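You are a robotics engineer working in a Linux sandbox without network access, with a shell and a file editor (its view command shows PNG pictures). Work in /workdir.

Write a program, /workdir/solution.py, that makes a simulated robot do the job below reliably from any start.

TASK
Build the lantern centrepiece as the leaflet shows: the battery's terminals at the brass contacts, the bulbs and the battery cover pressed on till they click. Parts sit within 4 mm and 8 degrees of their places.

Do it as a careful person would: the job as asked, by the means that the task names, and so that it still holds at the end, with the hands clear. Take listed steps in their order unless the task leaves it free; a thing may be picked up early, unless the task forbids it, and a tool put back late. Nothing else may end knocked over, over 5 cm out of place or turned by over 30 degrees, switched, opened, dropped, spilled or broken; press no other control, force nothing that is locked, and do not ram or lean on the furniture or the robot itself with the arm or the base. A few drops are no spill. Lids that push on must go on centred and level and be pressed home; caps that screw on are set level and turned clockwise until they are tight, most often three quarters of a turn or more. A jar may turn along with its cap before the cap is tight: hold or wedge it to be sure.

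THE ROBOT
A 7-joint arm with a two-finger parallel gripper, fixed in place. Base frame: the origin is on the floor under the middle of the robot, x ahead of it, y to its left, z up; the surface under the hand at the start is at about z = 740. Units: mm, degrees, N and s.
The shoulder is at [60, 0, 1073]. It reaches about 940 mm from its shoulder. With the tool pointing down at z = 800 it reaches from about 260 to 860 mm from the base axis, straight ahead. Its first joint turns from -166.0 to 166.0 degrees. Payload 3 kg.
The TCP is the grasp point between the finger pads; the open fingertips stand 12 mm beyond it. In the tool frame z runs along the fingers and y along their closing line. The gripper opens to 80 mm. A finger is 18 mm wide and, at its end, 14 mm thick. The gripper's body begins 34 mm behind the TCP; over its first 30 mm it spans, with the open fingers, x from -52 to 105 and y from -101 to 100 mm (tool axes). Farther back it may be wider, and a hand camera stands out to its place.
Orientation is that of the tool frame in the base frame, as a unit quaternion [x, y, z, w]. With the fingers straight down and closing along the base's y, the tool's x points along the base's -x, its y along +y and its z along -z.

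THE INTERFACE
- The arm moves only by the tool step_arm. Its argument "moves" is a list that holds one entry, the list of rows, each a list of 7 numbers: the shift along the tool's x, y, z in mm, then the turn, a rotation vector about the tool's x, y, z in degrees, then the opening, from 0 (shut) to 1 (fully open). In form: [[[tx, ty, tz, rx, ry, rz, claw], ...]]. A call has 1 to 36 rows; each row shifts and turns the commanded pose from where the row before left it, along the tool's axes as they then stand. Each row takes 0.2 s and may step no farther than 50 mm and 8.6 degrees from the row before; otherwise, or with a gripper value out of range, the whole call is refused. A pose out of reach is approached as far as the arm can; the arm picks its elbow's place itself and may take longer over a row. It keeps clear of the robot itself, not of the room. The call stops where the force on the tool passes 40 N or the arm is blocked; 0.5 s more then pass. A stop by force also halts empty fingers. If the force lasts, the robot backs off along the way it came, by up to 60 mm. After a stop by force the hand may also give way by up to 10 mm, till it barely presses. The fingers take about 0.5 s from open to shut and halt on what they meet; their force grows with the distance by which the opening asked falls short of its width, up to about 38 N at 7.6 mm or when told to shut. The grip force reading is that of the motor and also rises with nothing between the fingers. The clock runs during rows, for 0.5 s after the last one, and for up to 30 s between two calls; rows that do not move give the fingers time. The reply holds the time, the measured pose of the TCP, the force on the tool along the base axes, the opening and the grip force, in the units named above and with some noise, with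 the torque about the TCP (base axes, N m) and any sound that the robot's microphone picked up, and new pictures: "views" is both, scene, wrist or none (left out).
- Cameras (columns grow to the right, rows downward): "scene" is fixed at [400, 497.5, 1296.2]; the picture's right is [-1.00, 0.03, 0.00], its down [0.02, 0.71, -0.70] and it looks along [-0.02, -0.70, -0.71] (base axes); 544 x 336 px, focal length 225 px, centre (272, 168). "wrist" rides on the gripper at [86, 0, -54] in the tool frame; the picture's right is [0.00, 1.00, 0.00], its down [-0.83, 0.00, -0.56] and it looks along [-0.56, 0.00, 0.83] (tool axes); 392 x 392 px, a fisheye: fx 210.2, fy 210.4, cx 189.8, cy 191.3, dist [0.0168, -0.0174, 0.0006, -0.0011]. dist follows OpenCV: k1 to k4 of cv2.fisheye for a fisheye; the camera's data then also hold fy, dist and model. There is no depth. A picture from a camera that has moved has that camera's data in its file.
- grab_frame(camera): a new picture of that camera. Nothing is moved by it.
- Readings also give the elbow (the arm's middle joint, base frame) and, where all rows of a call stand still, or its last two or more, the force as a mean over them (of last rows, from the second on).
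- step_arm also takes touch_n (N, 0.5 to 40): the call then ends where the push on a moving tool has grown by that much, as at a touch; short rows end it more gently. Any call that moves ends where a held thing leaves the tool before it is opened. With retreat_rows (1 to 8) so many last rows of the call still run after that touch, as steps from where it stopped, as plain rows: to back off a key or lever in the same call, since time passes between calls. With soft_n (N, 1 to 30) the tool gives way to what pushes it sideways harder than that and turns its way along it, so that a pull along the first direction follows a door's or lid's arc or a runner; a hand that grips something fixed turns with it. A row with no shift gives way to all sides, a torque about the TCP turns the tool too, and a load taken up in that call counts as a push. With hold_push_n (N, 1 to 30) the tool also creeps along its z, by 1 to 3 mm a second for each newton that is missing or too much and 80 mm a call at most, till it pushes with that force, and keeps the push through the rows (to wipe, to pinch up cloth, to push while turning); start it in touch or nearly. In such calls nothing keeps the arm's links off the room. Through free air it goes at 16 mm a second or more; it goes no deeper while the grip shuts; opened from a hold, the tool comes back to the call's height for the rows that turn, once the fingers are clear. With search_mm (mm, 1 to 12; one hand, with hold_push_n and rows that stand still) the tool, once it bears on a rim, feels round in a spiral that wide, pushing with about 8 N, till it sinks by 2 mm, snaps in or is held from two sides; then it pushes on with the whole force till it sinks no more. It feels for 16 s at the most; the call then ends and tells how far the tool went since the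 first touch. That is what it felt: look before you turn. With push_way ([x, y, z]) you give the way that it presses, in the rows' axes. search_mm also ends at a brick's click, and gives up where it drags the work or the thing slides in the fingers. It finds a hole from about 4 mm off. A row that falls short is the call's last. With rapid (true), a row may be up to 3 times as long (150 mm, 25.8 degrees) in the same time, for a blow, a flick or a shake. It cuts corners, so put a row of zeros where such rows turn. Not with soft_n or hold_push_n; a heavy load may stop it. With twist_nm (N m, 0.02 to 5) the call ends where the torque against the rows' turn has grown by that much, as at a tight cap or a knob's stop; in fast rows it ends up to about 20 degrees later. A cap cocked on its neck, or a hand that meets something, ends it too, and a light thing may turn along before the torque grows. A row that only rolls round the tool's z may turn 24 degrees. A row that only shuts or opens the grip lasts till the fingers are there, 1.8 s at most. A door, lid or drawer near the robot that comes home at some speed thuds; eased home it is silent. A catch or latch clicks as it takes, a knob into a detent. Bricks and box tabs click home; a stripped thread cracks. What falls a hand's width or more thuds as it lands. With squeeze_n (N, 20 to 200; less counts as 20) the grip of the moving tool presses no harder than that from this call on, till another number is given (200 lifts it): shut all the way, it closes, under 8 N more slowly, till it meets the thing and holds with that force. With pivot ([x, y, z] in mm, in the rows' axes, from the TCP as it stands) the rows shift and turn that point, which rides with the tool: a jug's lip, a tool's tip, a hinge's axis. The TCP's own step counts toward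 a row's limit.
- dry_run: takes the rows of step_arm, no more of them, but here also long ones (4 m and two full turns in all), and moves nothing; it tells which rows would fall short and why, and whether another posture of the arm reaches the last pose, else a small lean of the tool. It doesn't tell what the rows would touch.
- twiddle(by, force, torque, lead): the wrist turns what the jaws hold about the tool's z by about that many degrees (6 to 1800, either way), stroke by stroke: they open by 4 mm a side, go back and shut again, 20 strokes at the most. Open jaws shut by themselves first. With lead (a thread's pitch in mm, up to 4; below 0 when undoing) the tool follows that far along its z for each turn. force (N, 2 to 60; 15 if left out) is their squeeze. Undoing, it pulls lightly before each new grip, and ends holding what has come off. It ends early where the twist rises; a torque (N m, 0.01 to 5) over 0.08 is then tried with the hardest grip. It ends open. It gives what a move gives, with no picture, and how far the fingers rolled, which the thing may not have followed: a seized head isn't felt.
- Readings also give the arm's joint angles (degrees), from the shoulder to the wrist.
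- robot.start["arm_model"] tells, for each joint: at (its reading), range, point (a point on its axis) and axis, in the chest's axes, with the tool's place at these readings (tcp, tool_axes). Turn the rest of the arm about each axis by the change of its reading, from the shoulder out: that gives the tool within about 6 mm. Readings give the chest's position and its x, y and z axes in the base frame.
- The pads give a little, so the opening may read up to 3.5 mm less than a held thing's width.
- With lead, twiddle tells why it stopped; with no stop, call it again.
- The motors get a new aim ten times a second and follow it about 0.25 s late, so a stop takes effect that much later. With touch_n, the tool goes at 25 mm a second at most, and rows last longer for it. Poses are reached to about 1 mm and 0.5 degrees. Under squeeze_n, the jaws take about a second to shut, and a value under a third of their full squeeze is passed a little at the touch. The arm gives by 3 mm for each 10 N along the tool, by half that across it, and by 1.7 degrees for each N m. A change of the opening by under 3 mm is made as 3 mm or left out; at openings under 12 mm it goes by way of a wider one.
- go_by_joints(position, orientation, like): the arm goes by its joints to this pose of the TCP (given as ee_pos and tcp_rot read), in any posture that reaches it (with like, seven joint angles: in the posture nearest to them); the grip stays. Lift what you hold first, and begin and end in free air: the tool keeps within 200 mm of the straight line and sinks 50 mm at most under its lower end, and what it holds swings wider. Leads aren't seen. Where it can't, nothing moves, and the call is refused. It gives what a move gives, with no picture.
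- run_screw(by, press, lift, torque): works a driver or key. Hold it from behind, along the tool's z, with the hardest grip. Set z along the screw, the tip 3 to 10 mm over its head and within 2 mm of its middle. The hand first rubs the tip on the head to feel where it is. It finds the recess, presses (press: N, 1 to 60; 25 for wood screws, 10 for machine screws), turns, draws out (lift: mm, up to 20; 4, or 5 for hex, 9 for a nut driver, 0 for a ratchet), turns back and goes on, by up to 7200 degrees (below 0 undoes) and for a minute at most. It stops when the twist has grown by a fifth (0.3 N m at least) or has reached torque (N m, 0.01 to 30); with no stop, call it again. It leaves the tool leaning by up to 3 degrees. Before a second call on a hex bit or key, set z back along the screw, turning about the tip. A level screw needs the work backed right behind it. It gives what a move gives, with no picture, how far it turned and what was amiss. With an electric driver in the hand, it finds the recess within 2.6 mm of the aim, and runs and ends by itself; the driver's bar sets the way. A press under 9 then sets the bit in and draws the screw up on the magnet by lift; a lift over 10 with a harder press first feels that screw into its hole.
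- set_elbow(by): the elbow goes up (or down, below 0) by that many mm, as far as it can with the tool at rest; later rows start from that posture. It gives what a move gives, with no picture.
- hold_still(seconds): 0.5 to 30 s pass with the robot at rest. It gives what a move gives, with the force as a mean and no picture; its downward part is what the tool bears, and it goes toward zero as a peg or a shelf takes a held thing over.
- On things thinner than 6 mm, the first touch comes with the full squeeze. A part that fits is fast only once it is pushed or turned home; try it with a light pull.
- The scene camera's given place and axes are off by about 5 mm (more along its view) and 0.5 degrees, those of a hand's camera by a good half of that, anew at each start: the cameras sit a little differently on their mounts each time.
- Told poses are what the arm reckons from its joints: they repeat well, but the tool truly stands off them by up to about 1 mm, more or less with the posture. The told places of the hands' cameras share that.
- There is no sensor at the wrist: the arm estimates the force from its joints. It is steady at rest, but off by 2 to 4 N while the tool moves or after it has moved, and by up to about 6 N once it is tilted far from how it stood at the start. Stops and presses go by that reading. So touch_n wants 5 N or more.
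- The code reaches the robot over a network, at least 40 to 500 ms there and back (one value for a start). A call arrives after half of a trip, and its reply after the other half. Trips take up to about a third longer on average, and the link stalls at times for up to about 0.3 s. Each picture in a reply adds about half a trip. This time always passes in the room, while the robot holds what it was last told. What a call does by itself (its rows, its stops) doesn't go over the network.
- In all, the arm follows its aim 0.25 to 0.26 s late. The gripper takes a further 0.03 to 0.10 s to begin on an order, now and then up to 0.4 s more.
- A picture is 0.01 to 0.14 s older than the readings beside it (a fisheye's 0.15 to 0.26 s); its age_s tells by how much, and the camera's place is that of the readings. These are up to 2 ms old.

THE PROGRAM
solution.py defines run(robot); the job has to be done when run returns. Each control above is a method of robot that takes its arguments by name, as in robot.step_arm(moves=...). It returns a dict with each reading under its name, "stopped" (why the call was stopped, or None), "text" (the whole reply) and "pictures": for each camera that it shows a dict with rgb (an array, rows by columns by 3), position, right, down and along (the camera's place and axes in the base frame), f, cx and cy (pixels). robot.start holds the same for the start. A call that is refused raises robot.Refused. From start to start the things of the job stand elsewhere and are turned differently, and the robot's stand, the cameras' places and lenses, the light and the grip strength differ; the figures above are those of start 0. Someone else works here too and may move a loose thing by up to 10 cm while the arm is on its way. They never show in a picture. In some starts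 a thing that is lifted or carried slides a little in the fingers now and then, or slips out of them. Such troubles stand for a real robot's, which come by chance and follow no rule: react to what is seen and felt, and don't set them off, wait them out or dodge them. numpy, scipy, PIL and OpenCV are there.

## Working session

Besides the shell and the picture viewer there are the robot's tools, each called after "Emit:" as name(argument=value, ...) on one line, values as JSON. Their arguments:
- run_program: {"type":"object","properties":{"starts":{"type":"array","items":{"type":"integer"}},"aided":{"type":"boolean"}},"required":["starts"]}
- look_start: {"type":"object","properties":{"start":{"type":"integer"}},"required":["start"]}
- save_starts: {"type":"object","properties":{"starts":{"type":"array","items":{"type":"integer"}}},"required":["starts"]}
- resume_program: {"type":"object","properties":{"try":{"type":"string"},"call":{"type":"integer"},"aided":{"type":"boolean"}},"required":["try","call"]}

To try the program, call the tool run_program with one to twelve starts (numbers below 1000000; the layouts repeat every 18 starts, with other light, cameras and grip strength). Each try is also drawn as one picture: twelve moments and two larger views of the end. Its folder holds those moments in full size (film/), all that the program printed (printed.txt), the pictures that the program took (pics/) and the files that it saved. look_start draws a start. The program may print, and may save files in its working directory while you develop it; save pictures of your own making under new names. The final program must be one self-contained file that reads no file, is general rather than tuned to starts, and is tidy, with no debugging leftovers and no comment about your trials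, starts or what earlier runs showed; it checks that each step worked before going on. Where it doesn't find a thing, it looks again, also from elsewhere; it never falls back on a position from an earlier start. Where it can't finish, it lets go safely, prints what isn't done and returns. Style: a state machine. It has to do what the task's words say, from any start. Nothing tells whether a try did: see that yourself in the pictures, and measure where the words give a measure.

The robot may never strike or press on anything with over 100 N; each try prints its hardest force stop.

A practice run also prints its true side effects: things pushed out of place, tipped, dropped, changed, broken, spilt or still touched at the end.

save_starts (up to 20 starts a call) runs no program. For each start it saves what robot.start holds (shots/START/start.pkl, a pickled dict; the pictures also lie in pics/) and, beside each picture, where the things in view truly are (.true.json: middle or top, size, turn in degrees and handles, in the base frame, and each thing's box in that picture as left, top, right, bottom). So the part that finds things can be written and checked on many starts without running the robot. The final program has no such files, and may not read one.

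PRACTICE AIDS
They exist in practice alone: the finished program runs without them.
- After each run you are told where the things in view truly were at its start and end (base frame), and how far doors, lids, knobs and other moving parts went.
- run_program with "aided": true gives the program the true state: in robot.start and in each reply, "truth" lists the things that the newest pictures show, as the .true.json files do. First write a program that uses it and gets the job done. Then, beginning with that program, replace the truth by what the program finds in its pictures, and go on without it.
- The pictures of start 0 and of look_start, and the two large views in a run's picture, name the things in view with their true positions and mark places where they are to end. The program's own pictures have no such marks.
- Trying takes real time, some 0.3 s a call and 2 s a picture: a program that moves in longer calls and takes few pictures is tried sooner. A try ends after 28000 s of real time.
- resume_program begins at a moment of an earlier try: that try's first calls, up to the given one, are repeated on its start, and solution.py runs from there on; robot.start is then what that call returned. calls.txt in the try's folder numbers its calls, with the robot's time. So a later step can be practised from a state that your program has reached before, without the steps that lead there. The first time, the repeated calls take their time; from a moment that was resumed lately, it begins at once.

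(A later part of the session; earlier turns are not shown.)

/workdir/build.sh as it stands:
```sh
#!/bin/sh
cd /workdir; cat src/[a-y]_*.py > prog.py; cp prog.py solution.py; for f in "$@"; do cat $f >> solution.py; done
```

View /workdir/runs/030_start204/film.png

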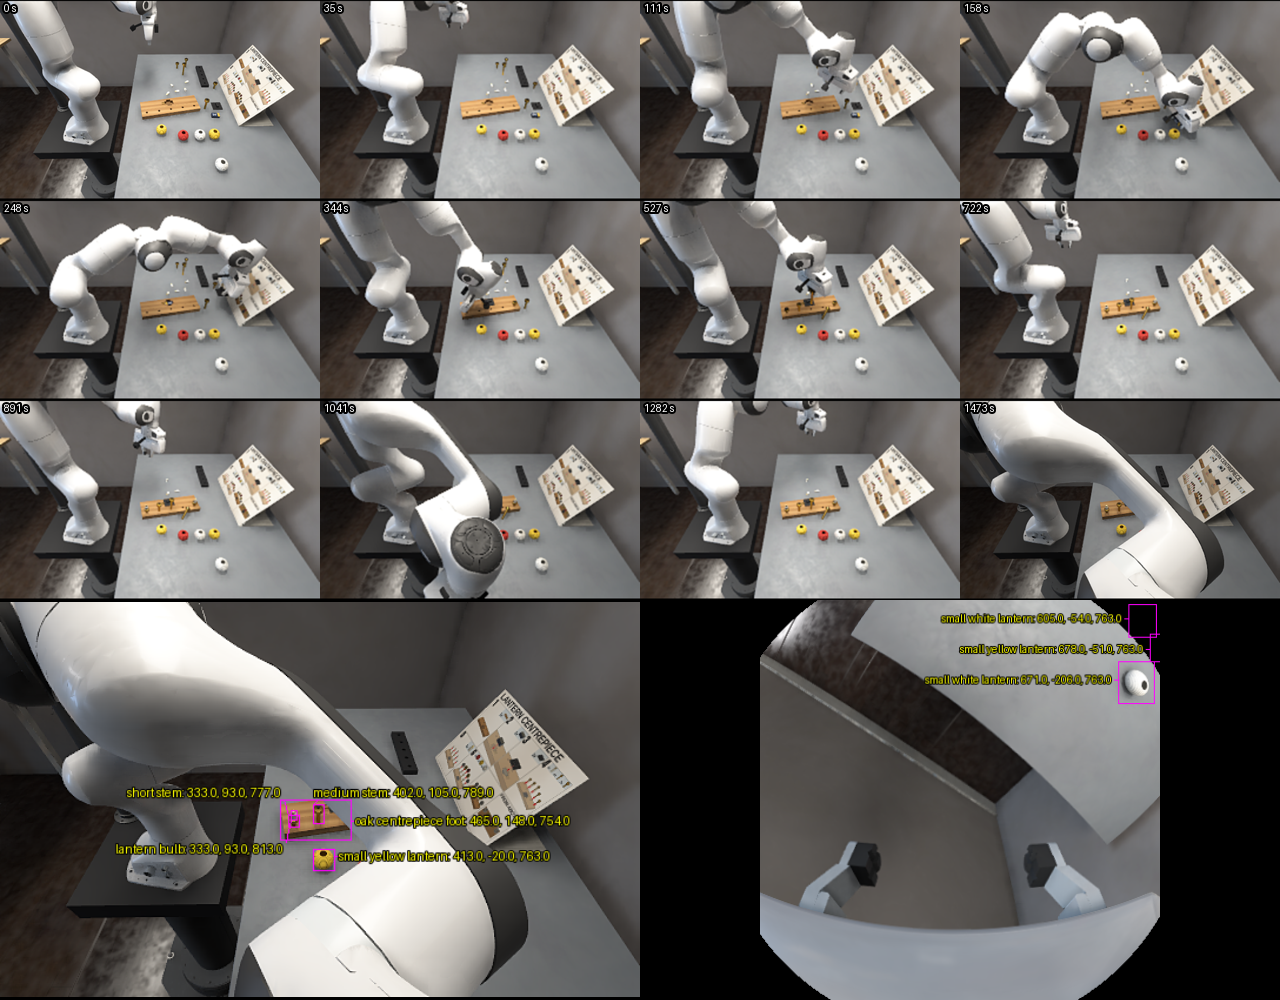

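View /workdir/runs/030_start208/film.png

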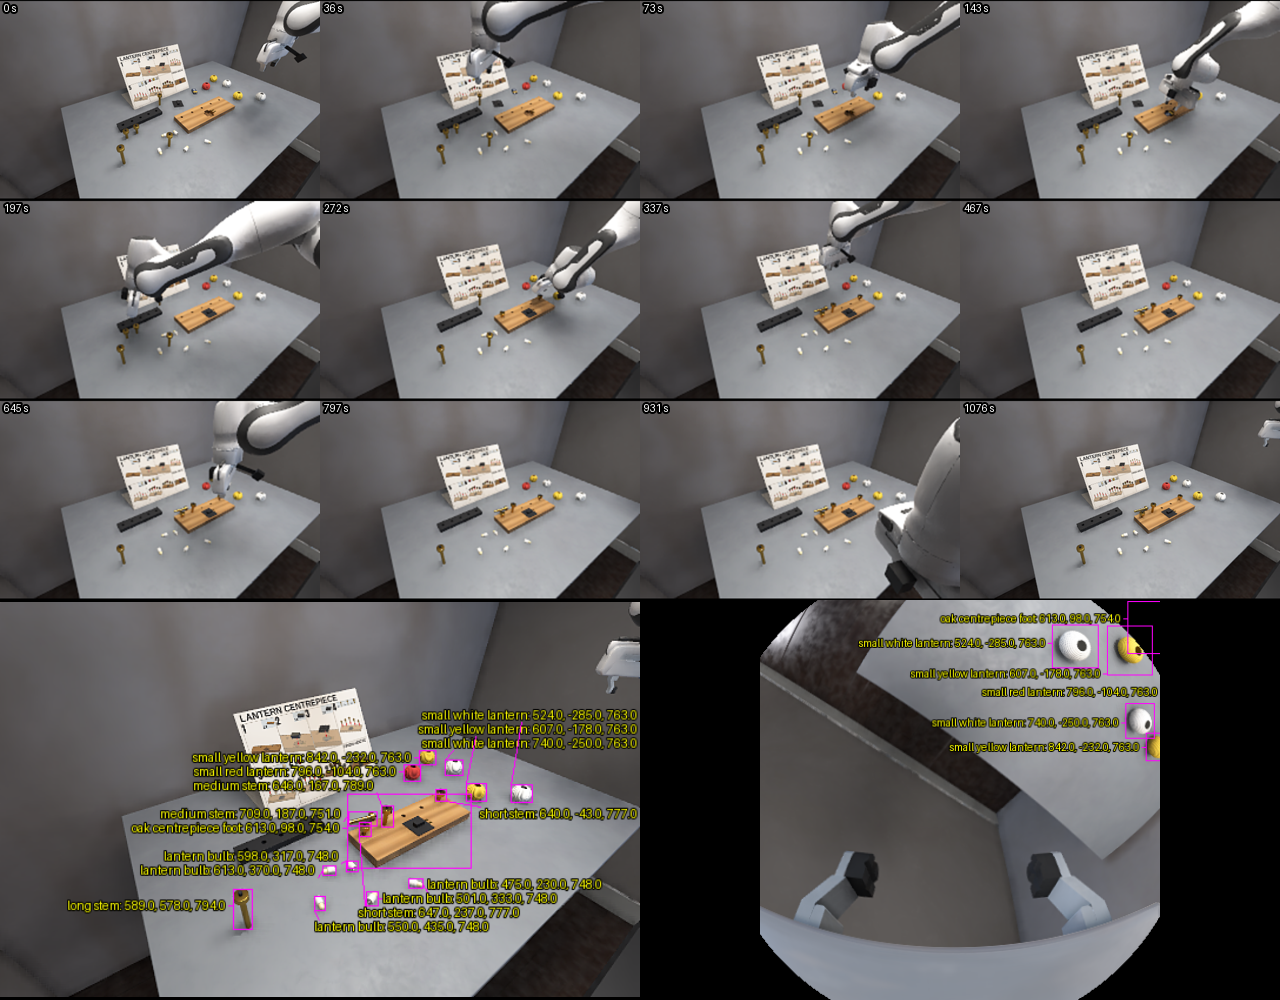

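```bash
cd /workdir; ls runs/030_start204 runs/030_start208; ls runs/030_start204/pics | wc -l; ls runs/030_start204/pics | head; head -20 runs/030_start204/calls.txt; cat tail.py; cat lg.sh lq.sh; ls
```

```text
runs/030_start204:
calls.txt
film
film.png
pics
printed.txt
solution.py

runs/030_start208:
calls.txt
film
film.png
pics
printed.txt
solution.py
640
000_scene.json
000_scene.png
000_wrist.json
000_wrist.png
009_wrist.json
009_wrist.png
012_wrist.json
012_wrist.png
016_wrist.json
016_wrist.png
1 1.0 s step_arm
2 2.8 s go_by_joints
3 5.0 s go_by_joints
4 7.1 s go_by_joints
5 9.1 s go_by_joints
6 10.2 s hold_still
7 10.4 s grab_frame
8 12.8 s go_by_joints
9 13.9 s hold_still
10 14.1 s grab_frame
11 15.9 s go_by_joints
12 17.1 s hold_still
13 17.2 s grab_frame
14 18.8 s go_by_joints
15 20.0 s hold_still
16 20.1 s grab_frame
17 22.9 s go_by_joints
18 24.0 s hold_still
19 24.2 s grab_frame
20 26.1 s go_by_joints


# ======== development logging ========
import pickle as _pk, time as _tm, traceback as _tb, builtins as _bi
_LOG=[]; _TXT=[]; _T=[0.0]; _N=[0]; _B=[None]
def _say(*a): _TXT.append('%6.1f '%_T[0]+' '.join(str(x) for x in a))
def _f(v,n=1): return '['+' '.join('%.*f'%(n,x) for x in np.ravel(v))+']'
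def print(*a):
    _say('>>',*a)
    if not str(a[0]).endswith('fitted') or 'Not done' in str(a[0]): _bi.print('%d'%_T[0],*a)
_read=Arm.read
def _r(self,reply):
    _read(self,reply); _T[0]=reply['time_s']; _N[0]+=1
    h=[l for l in reply.get('text','').splitlines() if l.startswith('heard') or 'reach' in l]
    if self.stopped or h: _say('   !',self.stopped,h,_f(self.pose[:3,3]),'F',_f(self.force),'gap',self.gap)
    _LOG.append(('arm',_T[0],self.pose.copy(),self.force.copy(),self.gap,self.joints.copy(),self.stopped))
Arm.read=_r
_TR=[None]
def _pic(self):
    self.read(self.robot.hold_still(seconds=0.5)); r=self.robot.grab_frame(camera="wrist"); _TR[0]=r.get('truth')
    return r["pictures"]["wrist"]
Arm.picture=_pic
_vi=View.__init__; _V=[]
def _v(self,*a,**k):
    _vi(self,*a,**k); self.idx=len(_V); _V.append(self); self.t=_T[0]; self.truth=_TR[0]
View.__init__=_v
_loc=locate
def locate(thing,views,spread,others=(),*a,**k):
    pose,s=_loc(thing,views,spread,others,*a,**k)
    import sys; who=sys._getframe(1).f_code.co_name
    if who not in('trust','borne_out') and not (who=='found_again' and s[0]>.5 and sys._getframe(2).f_code.co_name!='approach'):
        _say('   loc',who,thing.kind,[v.idx for v in views],_f(difference(thing.pose,pose),2),'sup',_f(s,2))
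        _LOG.append(('loc',_T[0],who,thing.kind,thing.pose.copy(),pose,[v.idx for v in views],s,[(o.kind,o.pose.copy()) for o in others]))
    return pose,s
_lih=locate_in_hand
def locate_in_hand(held,view,*a,**k):
    pose,s=_lih(held,view,*a,**k); views=[view]
    import sys
    if sys._getframe(1).f_code.co_name!='measure_hold': return pose,s
    _say('   hold',held.kind,[v.idx for v in views],_f(difference(held.pose,pose),2),'sup %.2f'%s,'gap',views[-1].gap)
    _LOG.append(('hold',_T[0],held.kind,held.pose.copy(),pose,[v.idx for v in views],s))
    return pose,s
_sih=sagged_in_hand
def sagged_in_hand(held,view,share):
    pose=_sih(held,view,share)
    if pose is not None: _say('   sag',held.kind,view.idx,_f(difference(held.pose,pose),1),'sup %.2f'%_lih(Thing(held.kind,pose),view)[1])
    return pose
def _wrap(name):
    f=getattr(Builder,name)
    def g(self):
        _say(name.upper(),'call',_N[0],self.slot.kind if self.slot else ''); c=_tm.process_time(); r=f(self)
        if name=='choose' and r is State.APPROACH:
            p=self.plan; _say('   plan',p.part.kind,_f(p.part.centre,0),'cost %.0f'%p.cost,'tilt %.0f'%(angle(p.stance.tool[:3,2],-UP)*np.sign(p.stance.tool[2,0])),'aside' if p.aside else '')
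        if name in('calibrate','search','track_down'):
            _say('   map',' '.join('%s%s'%(t.kind,_f(t.centre,0)) for t in self.bench.things()),'missing',dict(self.bench.unaccounted()))
        _LOG.append(('state',_T[0],name,[(t.kind,t.pose.copy()) for t in self.bench.things()],self.bench.held and (self.bench.held.kind,self.bench.held.pose.copy())))
        if _tm.process_time()-c>3: _say('   cpu %.0f'%(_tm.process_time()-c))
        return r
    setattr(Builder,name,g)
for _s in State:
    if _s is not State.DONE: _wrap(_s.name.lower())
def run(robot):
    b=Builder(robot)
    try: b.run()
    except Exception:
        _say(_tb.format_exc()); _bi.print(_tb.format_exc()[-700:])
    finally:
        open('log.txt','w').write('\n'.join(_TXT)+'\n')
        _pk.dump(dict(log=_LOG,mount=b.optics.mount,zoom=b.optics.zoom,table=b.bench.table,white=b.bench.white,views=[dict(v.__dict__,optics=None,image=v.image.astype(np.uint8),held=v.held and (v.held.kind,v.held.pose)) for v in _V]),open('log.pkl','wb'))

_fs=find_stray
def find_stray(kind,spot,O,known,foot):
    x=_fs(kind,spot,O,known,foot)
    tr=[(t['centre'],t['tilt']) for t in (O[0].view.truth or [] if O else []) if norm(np.array(t['centre'])-spot)<40]
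    _say('   stray',kind,_f(spot,0),[o.view.idx for o in O],x and (_f(x.centre),'tilt %.0f'%angle(x.pose[:3,2],UP),'score %.2f'%borne_out(x,O,known,(1,)*6)[1]),'truth',tr)
    return x
#!/bin/sh
# lg.sh RUN from to : log excerpt
awk -v a=$2 -v b=$3 '$1+0>=a && $1+0<=b' runs/$1/log.txt | sed -e 's/: the force on the tool changed by as much as was asked; the commanded pose now lies on the row.s line, as far along as the tool got \[\]//' -e 's/  */ /g' -e 's/-0\.00 /0 /g; s/ 0\.00/ 0/g; s/-0\.00\]/0]/' | cut -c1-${4:-170}
#!/bin/sh
# lq.sh RUN t0 t1 kind : short log
./lg.sh $1 $2 $3 1200 | grep -vE "loc |CHOOSE|APPROACH|RECOVER" | sed -E "/ map /{s/ map .*( $4\[[^]]*\]).* missing/ map\1 missing/; t; s/ map .* missing/ map missing/}" | cut -c1-${5:-150}
build.sh
cam.py
d0.npy
dev.py
dims.py
drop.py
drop2.py
drop3.py
e1.py
ed.py
ex1.py
ex2.py
ex3.py
ex4.py
ex5.py
exlib.py
la.py
lg.sh
lint.py
lq.sh
lv.py
lw.py
lz.py
m_foot.py
m_parts.py
meas.py
mkresume.py
mont.py
pics
prog.py
resume.py
runs
shots
solution.py
src
src_v1
src_v2
src_v3
src_v4
src_v5
start0
t0.py
t1.py
t10.py
t11.py
t12.py
t13.py
t14.py
t15.py
t16.py
t17.py
t18.py
t19.py
t2.py
t20.py
t21.py
t22.py
t23.py
t24.py
t25.py
t26.py
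t27.py
t28.py
t29.py
t3.py
t30.py
t31.py
t32.py
t33.py
t34.py
t35.py
t36.py
t37.py
t38.py
t39.py
t4.py
t40.py
t41.py
t42.py
t43.py
t44.py
t45.py
t46.py
t47.py
t5.py
t6.py
t7.py
t8.py
t9.py
tail.py
v
```

```bash
cd /workdir && cat mont.py; cat t41.py t47.py | head -60; ./build.sh tail.py; grep -n "grab_frame" runs/030_start204/calls.txt | awk '$2>480 && $2<720' | tr '\n' ';'
```

```text
import sys
from PIL import Image, ImageDraw
def mont(files,out,cols=2,scale=2,crop=None):
    ims=[Image.open(f).convert('RGB') for f in files]
    if crop: ims=[i.crop(crop) for i in ims]
    ims=[i.resize((int(i.width*scale),int(i.height*scale)),Image.BICUBIC) for i in ims]
    w=max(i.width for i in ims);h=max(i.height for i in ims)
    W=Image.new('RGB',(w*cols,h*((len(ims)+cols-1)//cols)))
    for k,i in enumerate(ims):
        ImageDraw.Draw(i).text((3,3),files[k].split('/')[-1],fill=(255,0,255))
        W.paste(i,((k%cols)*w,(k//cols)*h))
    W.save(out)
if __name__=='__main__':
    crop=None; a=sys.argv[1:]
    if ',' in a[3]: crop=tuple(int(x) for x in a.pop(3).split(','))
    mont(a[3:],a[0],int(a[1]),float(a[2]),crop)
"""checks aided runs against the logged truth"""
from dev import *
for run in sorted(sum([glob.glob('runs/%s*'%p) for p in sys.argv[1:]],[])):
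    D=pickle.load(open(run+'/log.pkl','rb')); V=[v for v in D['views'] if v['truth']]
    if not V: print(run,'no truth'); continue
    foot=[t for v in V for t in v['truth'] if 'foot' in t['name']][-1]; F=shift(*foot['centre'][:2],740)@turn(z=foot['yaw'])
    last={}
    for v in V:
        for t in v['truth']:
            p=apply(inv(F),t['centre']); n=t['name']
            for k,h in enumerate(HOLES):
                if norm(p[:2]-h)<12 and p[2]>30 and ('stem' in n or 'lantern' in n):
                    kind='bulb' if 'bulb' in n else 'stem' if 'stem' in n else 'lantern'
                    last[kind,k]=(n,p,t)
            if 'battery' in n: last['cover' if 'cover' in n else 'battery']=(n,p,t)
    bad=[]; worst=[0,0]
    for k,h in enumerate(HOLES):
        s=[0,1,2,1,0][k]
        for kind,z,name in(('stem',[37,49,62][s],['short','medium','long'][s]),('bulb',73+25*s,'bulb'),('lantern',81+25*s,['white','yellow','red'][s])):
            if (kind,k) not in last: bad.append((kind,k,'unseen')); continue
            n,p,t=last[kind,k]; e=norm(p-(*h,z)); worst=[max(worst[0],e),max(worst[1],t['tilt'])]
            if name not in n or e>3.2 or t['tilt']>5: bad.append((n,k,p.round(1).tolist(),t['tilt']))
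    o=[]
    for kind in('battery','cover'):
        n,p,t=last.get(kind,(0,np.zeros(3),dict(yaw=0,tilt=-1))); o.append('%s %s yaw %d tilt %d'%(kind[:3],p.round().astype(int),(t['yaw']-foot['yaw']+180)%360-180,t['tilt']))
    print(run[5:],*o,'worst %.1f mm %d deg'%tuple(worst),bad or 'OK')
import pickle,glob,sys
for f in sorted(sum((glob.glob('runs/%s*/log.pkl'%p) for p in sys.argv[1:]),[])):
    V=pickle.load(open(f,'rb'))['views']; last={}
    for v in V:
        for t in v['truth'] or []:
            for k in ('block battery','foot','cover'):
                if k in t['name']: last[k]=(t['centre'],t['yaw'],t['tilt'])
    print(f[5:-8],last)
360:360 487.0 s grab_frame;363:363 489.9 s grab_frame;371:371 500.9 s grab_frame;377:377 510.0 s grab_frame;380:380 512.8 s grab_frame;388:388 522.6 s grab_frame;393:393 528.5 s grab_frame;396:396 531.6 s grab_frame;404:404 543.2 s grab_frame;409:409 550.7 s grab_frame;412:412 553.6 s grab_frame;420:420 563.3 s grab_frame;424:424 569.6 s grab_frame;427:427 572.8 s grab_frame;442:442 590.5 s grab_frame;449:449 602.6 s grab_frame;452:452 605.3 s grab_frame;460:460 615.0 s grab_frame;466:466 621.7 s grab_frame;469:469 624.4 s grab_frame;481:481 637.7 s grab_frame;487:487 645.5 s grab_frame;490:490 648.4 s grab_frame;498:498 658.3 s grab_frame;502:502 664.8 s grab_frame;506:506 673.9 s grab_frame;509:509 676.5 s grab_frame;512:512 679.0 s grab_frame;516:516 686.0 s grab_frame;526:526 703.9 s grab_frame;529:529 706.9 s grab_frame;532:532 710.0 s grab_frame;535:535 713.0 s grab_frame;538:538 716.7 s grab_frame;541:541 719.6 s grab_frame;
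```

Emit:
run_program(starts=[204,208], aided=true)

```text
start 204: the program ran to its end; ended at 863 s after 663 calls; force stops 0; side effects: none; picture: runs/031_start204/film.png
truly, at the start (base frame, mm): oak centrepiece foot middle [465.0, 148.0, 754.0], turned -170.0 degrees; short stem middle [548.0, 575.0, 769.0], turned -169.0 degrees; small white lantern middle [671.0, -206.0, 763.0], turned 29.0 degrees; medium stem middle [676.0, 143.0, 781.0], turned 101.0 degrees; small yellow lantern middle [413.0, -20.0, 763.0], turned -115.0 degrees; long stem middle [584.0, 486.0, 794.0], turned 80.0 degrees; small red lantern middle [520.0, -56.0, 763.0], turned -20.0 degrees; medium stem middle [617.0, 592.0, 781.0], turned 51.0 degrees; small yellow lantern middle [678.0, -51.0, 763.0], turned -84.0 degrees; short stem middle [778.0, 328.0, 769.0], turned 172.0 degrees; small white lantern middle [605.0, -54.0, 763.0], turned 92.0 degrees; block battery middle [724.0, 82.0, 748.0], turned -3.0 degrees; lantern bulb middle [459.0, 270.0, 748.0], turned -126.0 degrees; lantern bulb middle [579.0, 312.0, 748.0], turned 95.0 degrees; lantern bulb middle [492.0, 356.0, 748.0], turned 116.0 degrees; lantern bulb middle [521.0, 294.0, 748.0], turned -179.0 degrees
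truly, at the end (base frame, mm): oak centrepiece foot middle [465.0, 148.0, 754.0], turned -170.0 degrees; small white lantern middle [609.0, 142.0, 821.0], turned 55.0 degrees; medium stem middle [540.0, 130.0, 789.0], turned 95.0 degrees; small yellow lantern middle [401.0, 107.0, 846.0], turned -97.0 degrees; long stem middle [471.0, 118.0, 802.0], turned 48.0 degrees; small red lantern middle [471.0, 118.0, 871.0], turned 3.0 degrees; medium stem middle [402.0, 106.0, 789.0], turned 165.0 degrees; small yellow lantern middle [540.0, 130.0, 846.0], turned -71.0 degrees; small white lantern middle [334.0, 95.0, 821.0], turned -90.0 degrees; lantern bulb middle [402.0, 106.0, 838.0], turned 119.0 degrees; lantern bulb middle [333.0, 94.0, 813.0], turned 88.0 degrees; battery cover middle [461.0, 170.0, 776.0], turned 10.0 degrees
862 The centrepiece is built.

start 208: the program ran to its end; ended at 943 s after 724 calls; force stops 0; side effects: none; picture: runs/031_start208/film.png
truly, at the start (base frame, mm): oak centrepiece foot middle [613.0, 98.0, 754.0], turned -91.0 degrees; short stem middle [700.0, 518.0, 769.0], turned -4.0 degrees; small white lantern middle [740.0, -250.0, 763.0], turned -68.0 degrees; medium stem middle [822.0, 256.0, 781.0], turned -25.0 degrees; small yellow lantern middle [607.0, -178.0, 763.0], turned 69.0 degrees; long stem middle [589.0, 578.0, 794.0], turned -7.0 degrees; small red lantern middle [796.0, -104.0, 763.0], turned -78.0 degrees; medium stem middle [557.0, 383.0, 781.0], turned -7.0 degrees; small yellow lantern middle [842.0, -232.0, 763.0], turned -73.0 degrees; short stem middle [701.0, 466.0, 769.0], turned -34.0 degrees; small white lantern middle [524.0, -285.0, 763.0], turned -69.0 degrees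; block battery middle [807.0, -8.0, 748.0], turned 155.0 degrees; lantern bulb middle [475.0, 230.0, 748.0], turned -142.0 degrees; lantern bulb middle [501.0, 333.0, 748.0], turned -70.0 degrees; lantern bulb middle [550.0, 435.0, 748.0], turned 170.0 degrees; lantern bulb middle [598.0, 317.0, 748.0], turned -1.0 degrees
truly, at the end (base frame, mm): oak centrepiece foot middle [613.0, 98.0, 754.0], turned -91.0 degrees; short stem middle [640.0, -43.0, 777.0], turned -17.0 degrees; small white lantern middle [640.0, -43.0, 821.0], turned -24.0 degrees; medium stem middle [642.0, 27.0, 789.0], turned -52.0 degrees; small yellow lantern middle [646.0, 167.0, 846.0], turned 113.0 degrees; long stem middle [644.0, 97.0, 802.0], turned -39.0 degrees; small red lantern middle [644.0, 97.0, 871.0], turned -38.0 degrees; medium stem middle [646.0, 167.0, 789.0], turned -28.0 degrees; small yellow lantern middle [642.0, 27.0, 846.0], turned -14.0 degrees; short stem middle [647.0, 237.0, 777.0], turned -44.0 degrees; small white lantern middle [647.0, 237.0, 821.0], turned -12.0 degrees; battery cover middle [591.0, 99.0, 776.0], turned -91.0 degrees; stem holder middle [770.0, 410.0, 750.0], turned -90.0 degrees; leaflet middle [960.0, 193.0, 873.0], turned -89.0 degrees
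340 the medium stem has slid in the fingers
542 bulb put aside
689 bulb put aside
942 The centrepiece is built.
```

```bash
cd /workdir && cat dev.py; ls runs/030_start204/pics | grep -E "^(49|50|51|52)[0-9]_wrist.png" | tr '\n' ' '; P=runs/030_start204/pics; F=$(ls $P/*_wrist.png | awk -F/ '{n=$4+0; if(n>=498 && n<=520) print}'); python mont.py v/a.png 3 1.3 $F; cat $P/504_wrist.json; sed -n 495,520p runs/030_start204/calls.txt
```

```text
import glob,json,sys,time,pickle
import numpy as np, cv2
from PIL import Image
from prog import *
import prog
np.set_printoptions(suppress=True,precision=2,linewidth=220)
def pic(f):
    d=json.load(open(f.replace('.png','.json'))); d['rgb']=np.array(Image.open(f).convert('RGB')); return d
def rundir(s): return glob.glob('runs/00[89]_start%d'%s)[0]
def survey(s,mount=MOUNT): return [View(pic(f),80,Optics(mount)) for f in sorted(glob.glob(rundir(s)+'/pics/*wrist.png'))]
NAME={'oak centrepiece foot':'foot','block battery':'battery','battery cover':'cover','lantern bulb':'bulb','stem holder':'holder'}
def thing(t):
    k=NAME.get(t['name'],t['name'].replace('small ','')); c=np.array(t['centre'])
    if k=='bulb' and t['tilt']>45: return Thing(k,shift(c[0],c[1],748)@turn(z=t['yaw'])@turn(y=90)@shift(z=-14.5))
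    if k=='leaflet': return Thing(k,shift(c[0],c[1],740)@turn(z=t['yaw'])@shift(y=-95))
    return Thing(k,shift(c[0],c[1],740)@turn(z=t['yaw']))
def truth(s): return [thing(t) for t in json.load(open(rundir(s)+'/data.json'))['truth']]
def draw(view,sightings,x=None,size=400,gamma=.7,box=None):
    uv=np.vstack([view.pixels(apply(s.placing(x),s.points)) for s in sightings])
    if len(uv)==0: return np.zeros((size,size,3),np.uint8)
    m=(uv.min(0)+uv.max(0))/2; h=max(25,np.abs(uv-m).max()*1.15)
    if box: m,h=np.array(box[:2]),box[2]
    k=size/2/h
    im=cv2.warpAffine(view.image,np.array([[k,0,size/2-k*m[0]],[0,k,size/2-k*m[1]]]),(size,size),flags=cv2.INTER_CUBIC)
    im=(255*(im.clip(0,255)/255.)**gamma).astype(np.uint8)
    for s in sightings:
        p=view.pixels(apply(s.placing(x),s.points)); e=np.full(len(p),9.); e[s.clear]=abs(s.errors(x))
        for q,ee in zip((p-m)*k+size/2,e): cv2.circle(im,tuple(np.round(q).astype(int)),1,(0,255,0) if ee<.8 else (255,0,0) if ee<9 else (0,80,255),-1)
    return im
def show(t,view,others=(),**k):
    b=inv(view.camera); s=Sighting(view,t.shape,lambda x:b@t.pose,others); s.measure(None,1.5); return draw(view,[s],**k)
def sheet(ims,cols,f='v/a.png'):
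    ims=list(ims); ims+= [ims[0]*0]*(-len(ims)%cols)
    Image.fromarray(np.vstack([np.hstack(ims[i:i+cols]) for i in range(0,len(ims),cols)])).save(f)
493_wrist.png 496_wrist.png 504_wrist.png 511_wrist.png 514_wrist.png 526_wrist.png {"position": [511.4, 338.9, 878.9], "right": [-0.5089, 0.8608, -0.0005], "down": [0.4434, 0.2627, 0.857], "along": [0.7378, 0.4359, -0.5154], "f": 210.2, "cx": 189.8, "cy": 191.3, "fy": 210.4, "dist": [0.0168, -0.0174, 0.0006, -0.0011], "model": "fisheye", "age_s": 0.202}495 655.5 s step_arm
496 657.0 s step_arm
497 658.1 s hold_still
498 658.3 s grab_frame
499 660.6 s go_by_joints
500 663.6 s go_by_joints
501 664.7 s hold_still
502 664.8 s grab_frame
503 668.0 s step_arm
504 672.6 s go_by_joints
505 673.8 s hold_still
506 673.9 s grab_frame
507 675.2 s go_by_joints
508 676.3 s hold_still
509 676.5 s grab_frame
510 677.7 s go_by_joints
511 678.9 s hold_still
512 679.0 s grab_frame
513 683.0 s go_by_joints
514 684.7 s go_by_joints
515 685.8 s hold_still
516 686.0 s grab_frame
517 687.4 s step_arm
518 692.2 s step_arm
519 693.5 s step_arm
520 694.9 s step_arm
```

View /workdir/v/a.png

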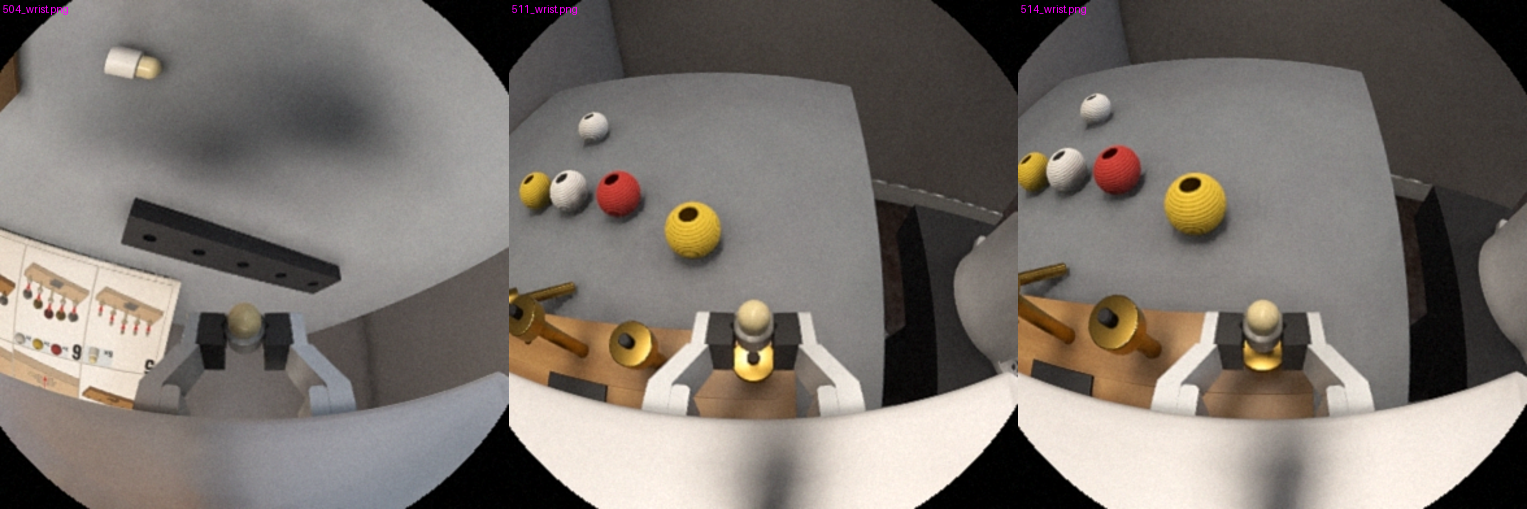

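```bash
cd /workdir && P=runs/030_start204/pics; ls $P/*_wrist.png | awk -F/ '{printf "%d ", $4+0}' | cut -c1-900; echo; grep -n "grab_frame" runs/030_start204/calls.txt | awk '{printf "%s@%s ", $1, $2}' | cut -c1-1800
```

```text
0 9 12 16 19 23 26 30 35 38 42 45 49 52 56 59 63 68 71 75 79 84 88 1002 1005 1008 1011 1014 1017 101 1021 1024 1027 1030 1033 1037 1040 1044 1047 104 1050 1053 1056 1059 1062 1065 1068 1071 1074 1077 107 1080 1083 1086 1089 1093 1097 1100 1103 1106 1109 1112 1115 1118 111 1122 1125 1128 1131 1134 1137 1140 1144 1147 1150 1153 1156 115 1160 1163 1166 1169 1172 1175 1178 1181 1184 1187 1190 1194 1197 1200 1203 1206 1209 1212 1215 1218 1223 1226 1229 1232 1235 1238 1241 1245 1248 124 1251 1254 1257 1260 1263 1266 1269 129 138 141 145 148 152 160 164 167 170 179 187 190 199 204 207 223 230 233 242 246 249 259 264 268 276 282 285 293 300 303 312 315 318 368 373 376 379 384 387 396 400 403 412 418 421 429 435 438 446 451 454 463 467 470 486 493 496 504 511 514 526 532 535 544 548 552 555 558 563 573 576 579 582 585 588 592 596 599 602 605 608 611 614 617 620 625 628 631 634 637 640 645 648 651

7:7@10.4 10:10@14.1 13:13@17.2 16:16@20.1 19:19@24.2 22:22@27.4 25:25@30.3 29:29@35.0 32:32@37.6 35:35@40.3 38:38@43.6 41:41@46.3 44:44@48.9 47:47@51.9 50:50@54.6 53:53@57.5 57:57@65.2 60:60@68.8 63:63@72.2 66:66@77.3 70:70@116.7 73:73@120.4 84:84@136.5 87:87@139.8 90:90@142.4 93:93@148.5 96:96@151.2 104:104@161.1 108:108@166.9 116:116@181.3 119:119@184.2 122:122@187.0 125:125@194.7 128:128@197.5 136:136@207.3 139:139@213.2 142:142@215.5 145:145@218.6 153:153@227.4 160:160@236.6 163:163@239.4 171:171@249.3 176:176@255.3 179:179@258.1 194:194@273.8 200:200@283.0 203:203@286.5 211:211@296.2 215:215@302.7 218:218@305.6 227:227@318.0 232:232@324.2 235:235@326.9 243:243@336.9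 248:248@345.8 251:251@348.6 259:259@359.6 265:265@369.5 268:268@372.4 276:276@382.8 279:279@386.0 282:282@389.1 330:330@447.9 334:334@452.9 337:337@455.4 340:340@458.9 345:345@466.3 348:348@469.0 356:356@479.4 360:360@487.0 363:363@489.9 371:371@500.9 377:377@510.0 380:380@512.8 388:388@522.6 393:393@528.5 396:396@531.6 404:404@543.2 409:409@550.7 412:412@553.6 420:420@563.3 424:424@569.6 427:427@572.8 442:442@590.5 449:449@602.6 452:452@605.3 460:460@615.0 466:466@621.7 469:469@624.4 481:481@637.7 487:487@645.5 490:490@648.4 498:498@658.3 502:502@664.8 506:506@673.9 509:509@676.5 512:512@679.0 516:516@686.0 526:526@703.9 529:529@706.9 532:532@710.0 535:535@713.0 538:538@716.7 541:541@719.6 544:544@722.6 548:548@727.9 551:551@730.6 554:554@733.2 557:557@736.6 560:560@739.3 563:563@741.9 566:566@745.3 569:569@748.0 572:572@751.4 576:576@761.1 579:579@764.1 582:582@766.7 585:585@771.6 588:588@774.8 591:591@777.5 596:596@788.4 599:599@791.4 602:602@795.2 605:605@799.2 608:608@802.9 611:611@805.9 614:614@809.1 618:618@814.0 621:621@816.9 624:624@820.3 627:627@823.0 630:630@826.4 633:633@829.2 636:636@831.8 
```

```bash
cd /workdir && P=runs/030_start204/pics; F=""; for n in 303 312 315 318 368 373 376 379 384 387 396 400; do F="$F $P/${n}_wrist.png"; done; python mont.py v/a.png 4 1.0 $F; sed -n 276,335p runs/030_start204/calls.txt | tr '\n' ';'; cat runs/030_start204/printed.txt
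```

```text
276 382.8 s grab_frame;277 384.8 s go_by_joints;278 385.9 s hold_still;279 386.0 s grab_frame;280 387.7 s step_arm;281 388.9 s hold_still;282 389.1 s grab_frame;283 390.4 s step_arm;284 391.3 s step_arm;285 392.3 s step_arm;286 394.2 s step_arm;287 395.2 s step_arm;288 396.1 s step_arm;289 396.9 s step_arm;290 398.8 s step_arm;291 399.6 s step_arm;292 400.4 s step_arm;293 401.3 s step_arm;294 403.1 s step_arm;295 404.2 s step_arm;296 405.0 s step_arm;297 405.9 s step_arm;298 407.7 s step_arm;299 408.5 s step_arm;300 409.4 s step_arm;301 410.2 s step_arm;302 412.2 s step_arm;303 413.2 s step_arm;304 414.1 s step_arm;305 414.9 s step_arm;306 416.8 s step_arm;307 417.9 s step_arm;308 418.7 s step_arm;309 419.5 s step_arm;310 421.4 s step_arm;311 422.5 s step_arm;312 423.4 s step_arm;313 424.3 s step_arm;314 426.2 s step_arm;315 427.3 s step_arm;316 428.1 s step_arm;317 429.0 s step_arm;318 431.3 s step_arm;319 432.5 s step_arm;320 433.6 s step_arm;321 434.4 s step_arm;322 437.0 s step_arm;323 438.0 s step_arm;324 439.0 s step_arm;325 439.9 s step_arm;326 443.9 s step_arm;327 445.2 s step_arm;328 446.6 s step_arm;329 447.8 s hold_still;330 447.9 s grab_frame;331 449.0 s step_arm;332 451.6 s go_by_joints;333 452.7 s hold_still;334 452.9 s grab_frame;335 454.1 s go_by_joints;grasp: the battery is no longer between the fingers
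battery put aside
the battery has slid in the fingers
battery fitted
cover fitted
short stem fitted
short stem fitted
medium stem fitted
medium stem fitted
long stem fitted
bulb fitted
bulb fitted
insert: the medium stem is not seen in its hole
the medium stem is out of its hole
bulb put aside
Not done: medium stem not fitted, bulb not fitted, bulb not fitted, bulb not fitted, white lantern not fitted, white lantern not fitted, yellow lantern not fitted, yellow lantern not fitted, red lantern not fitted
```

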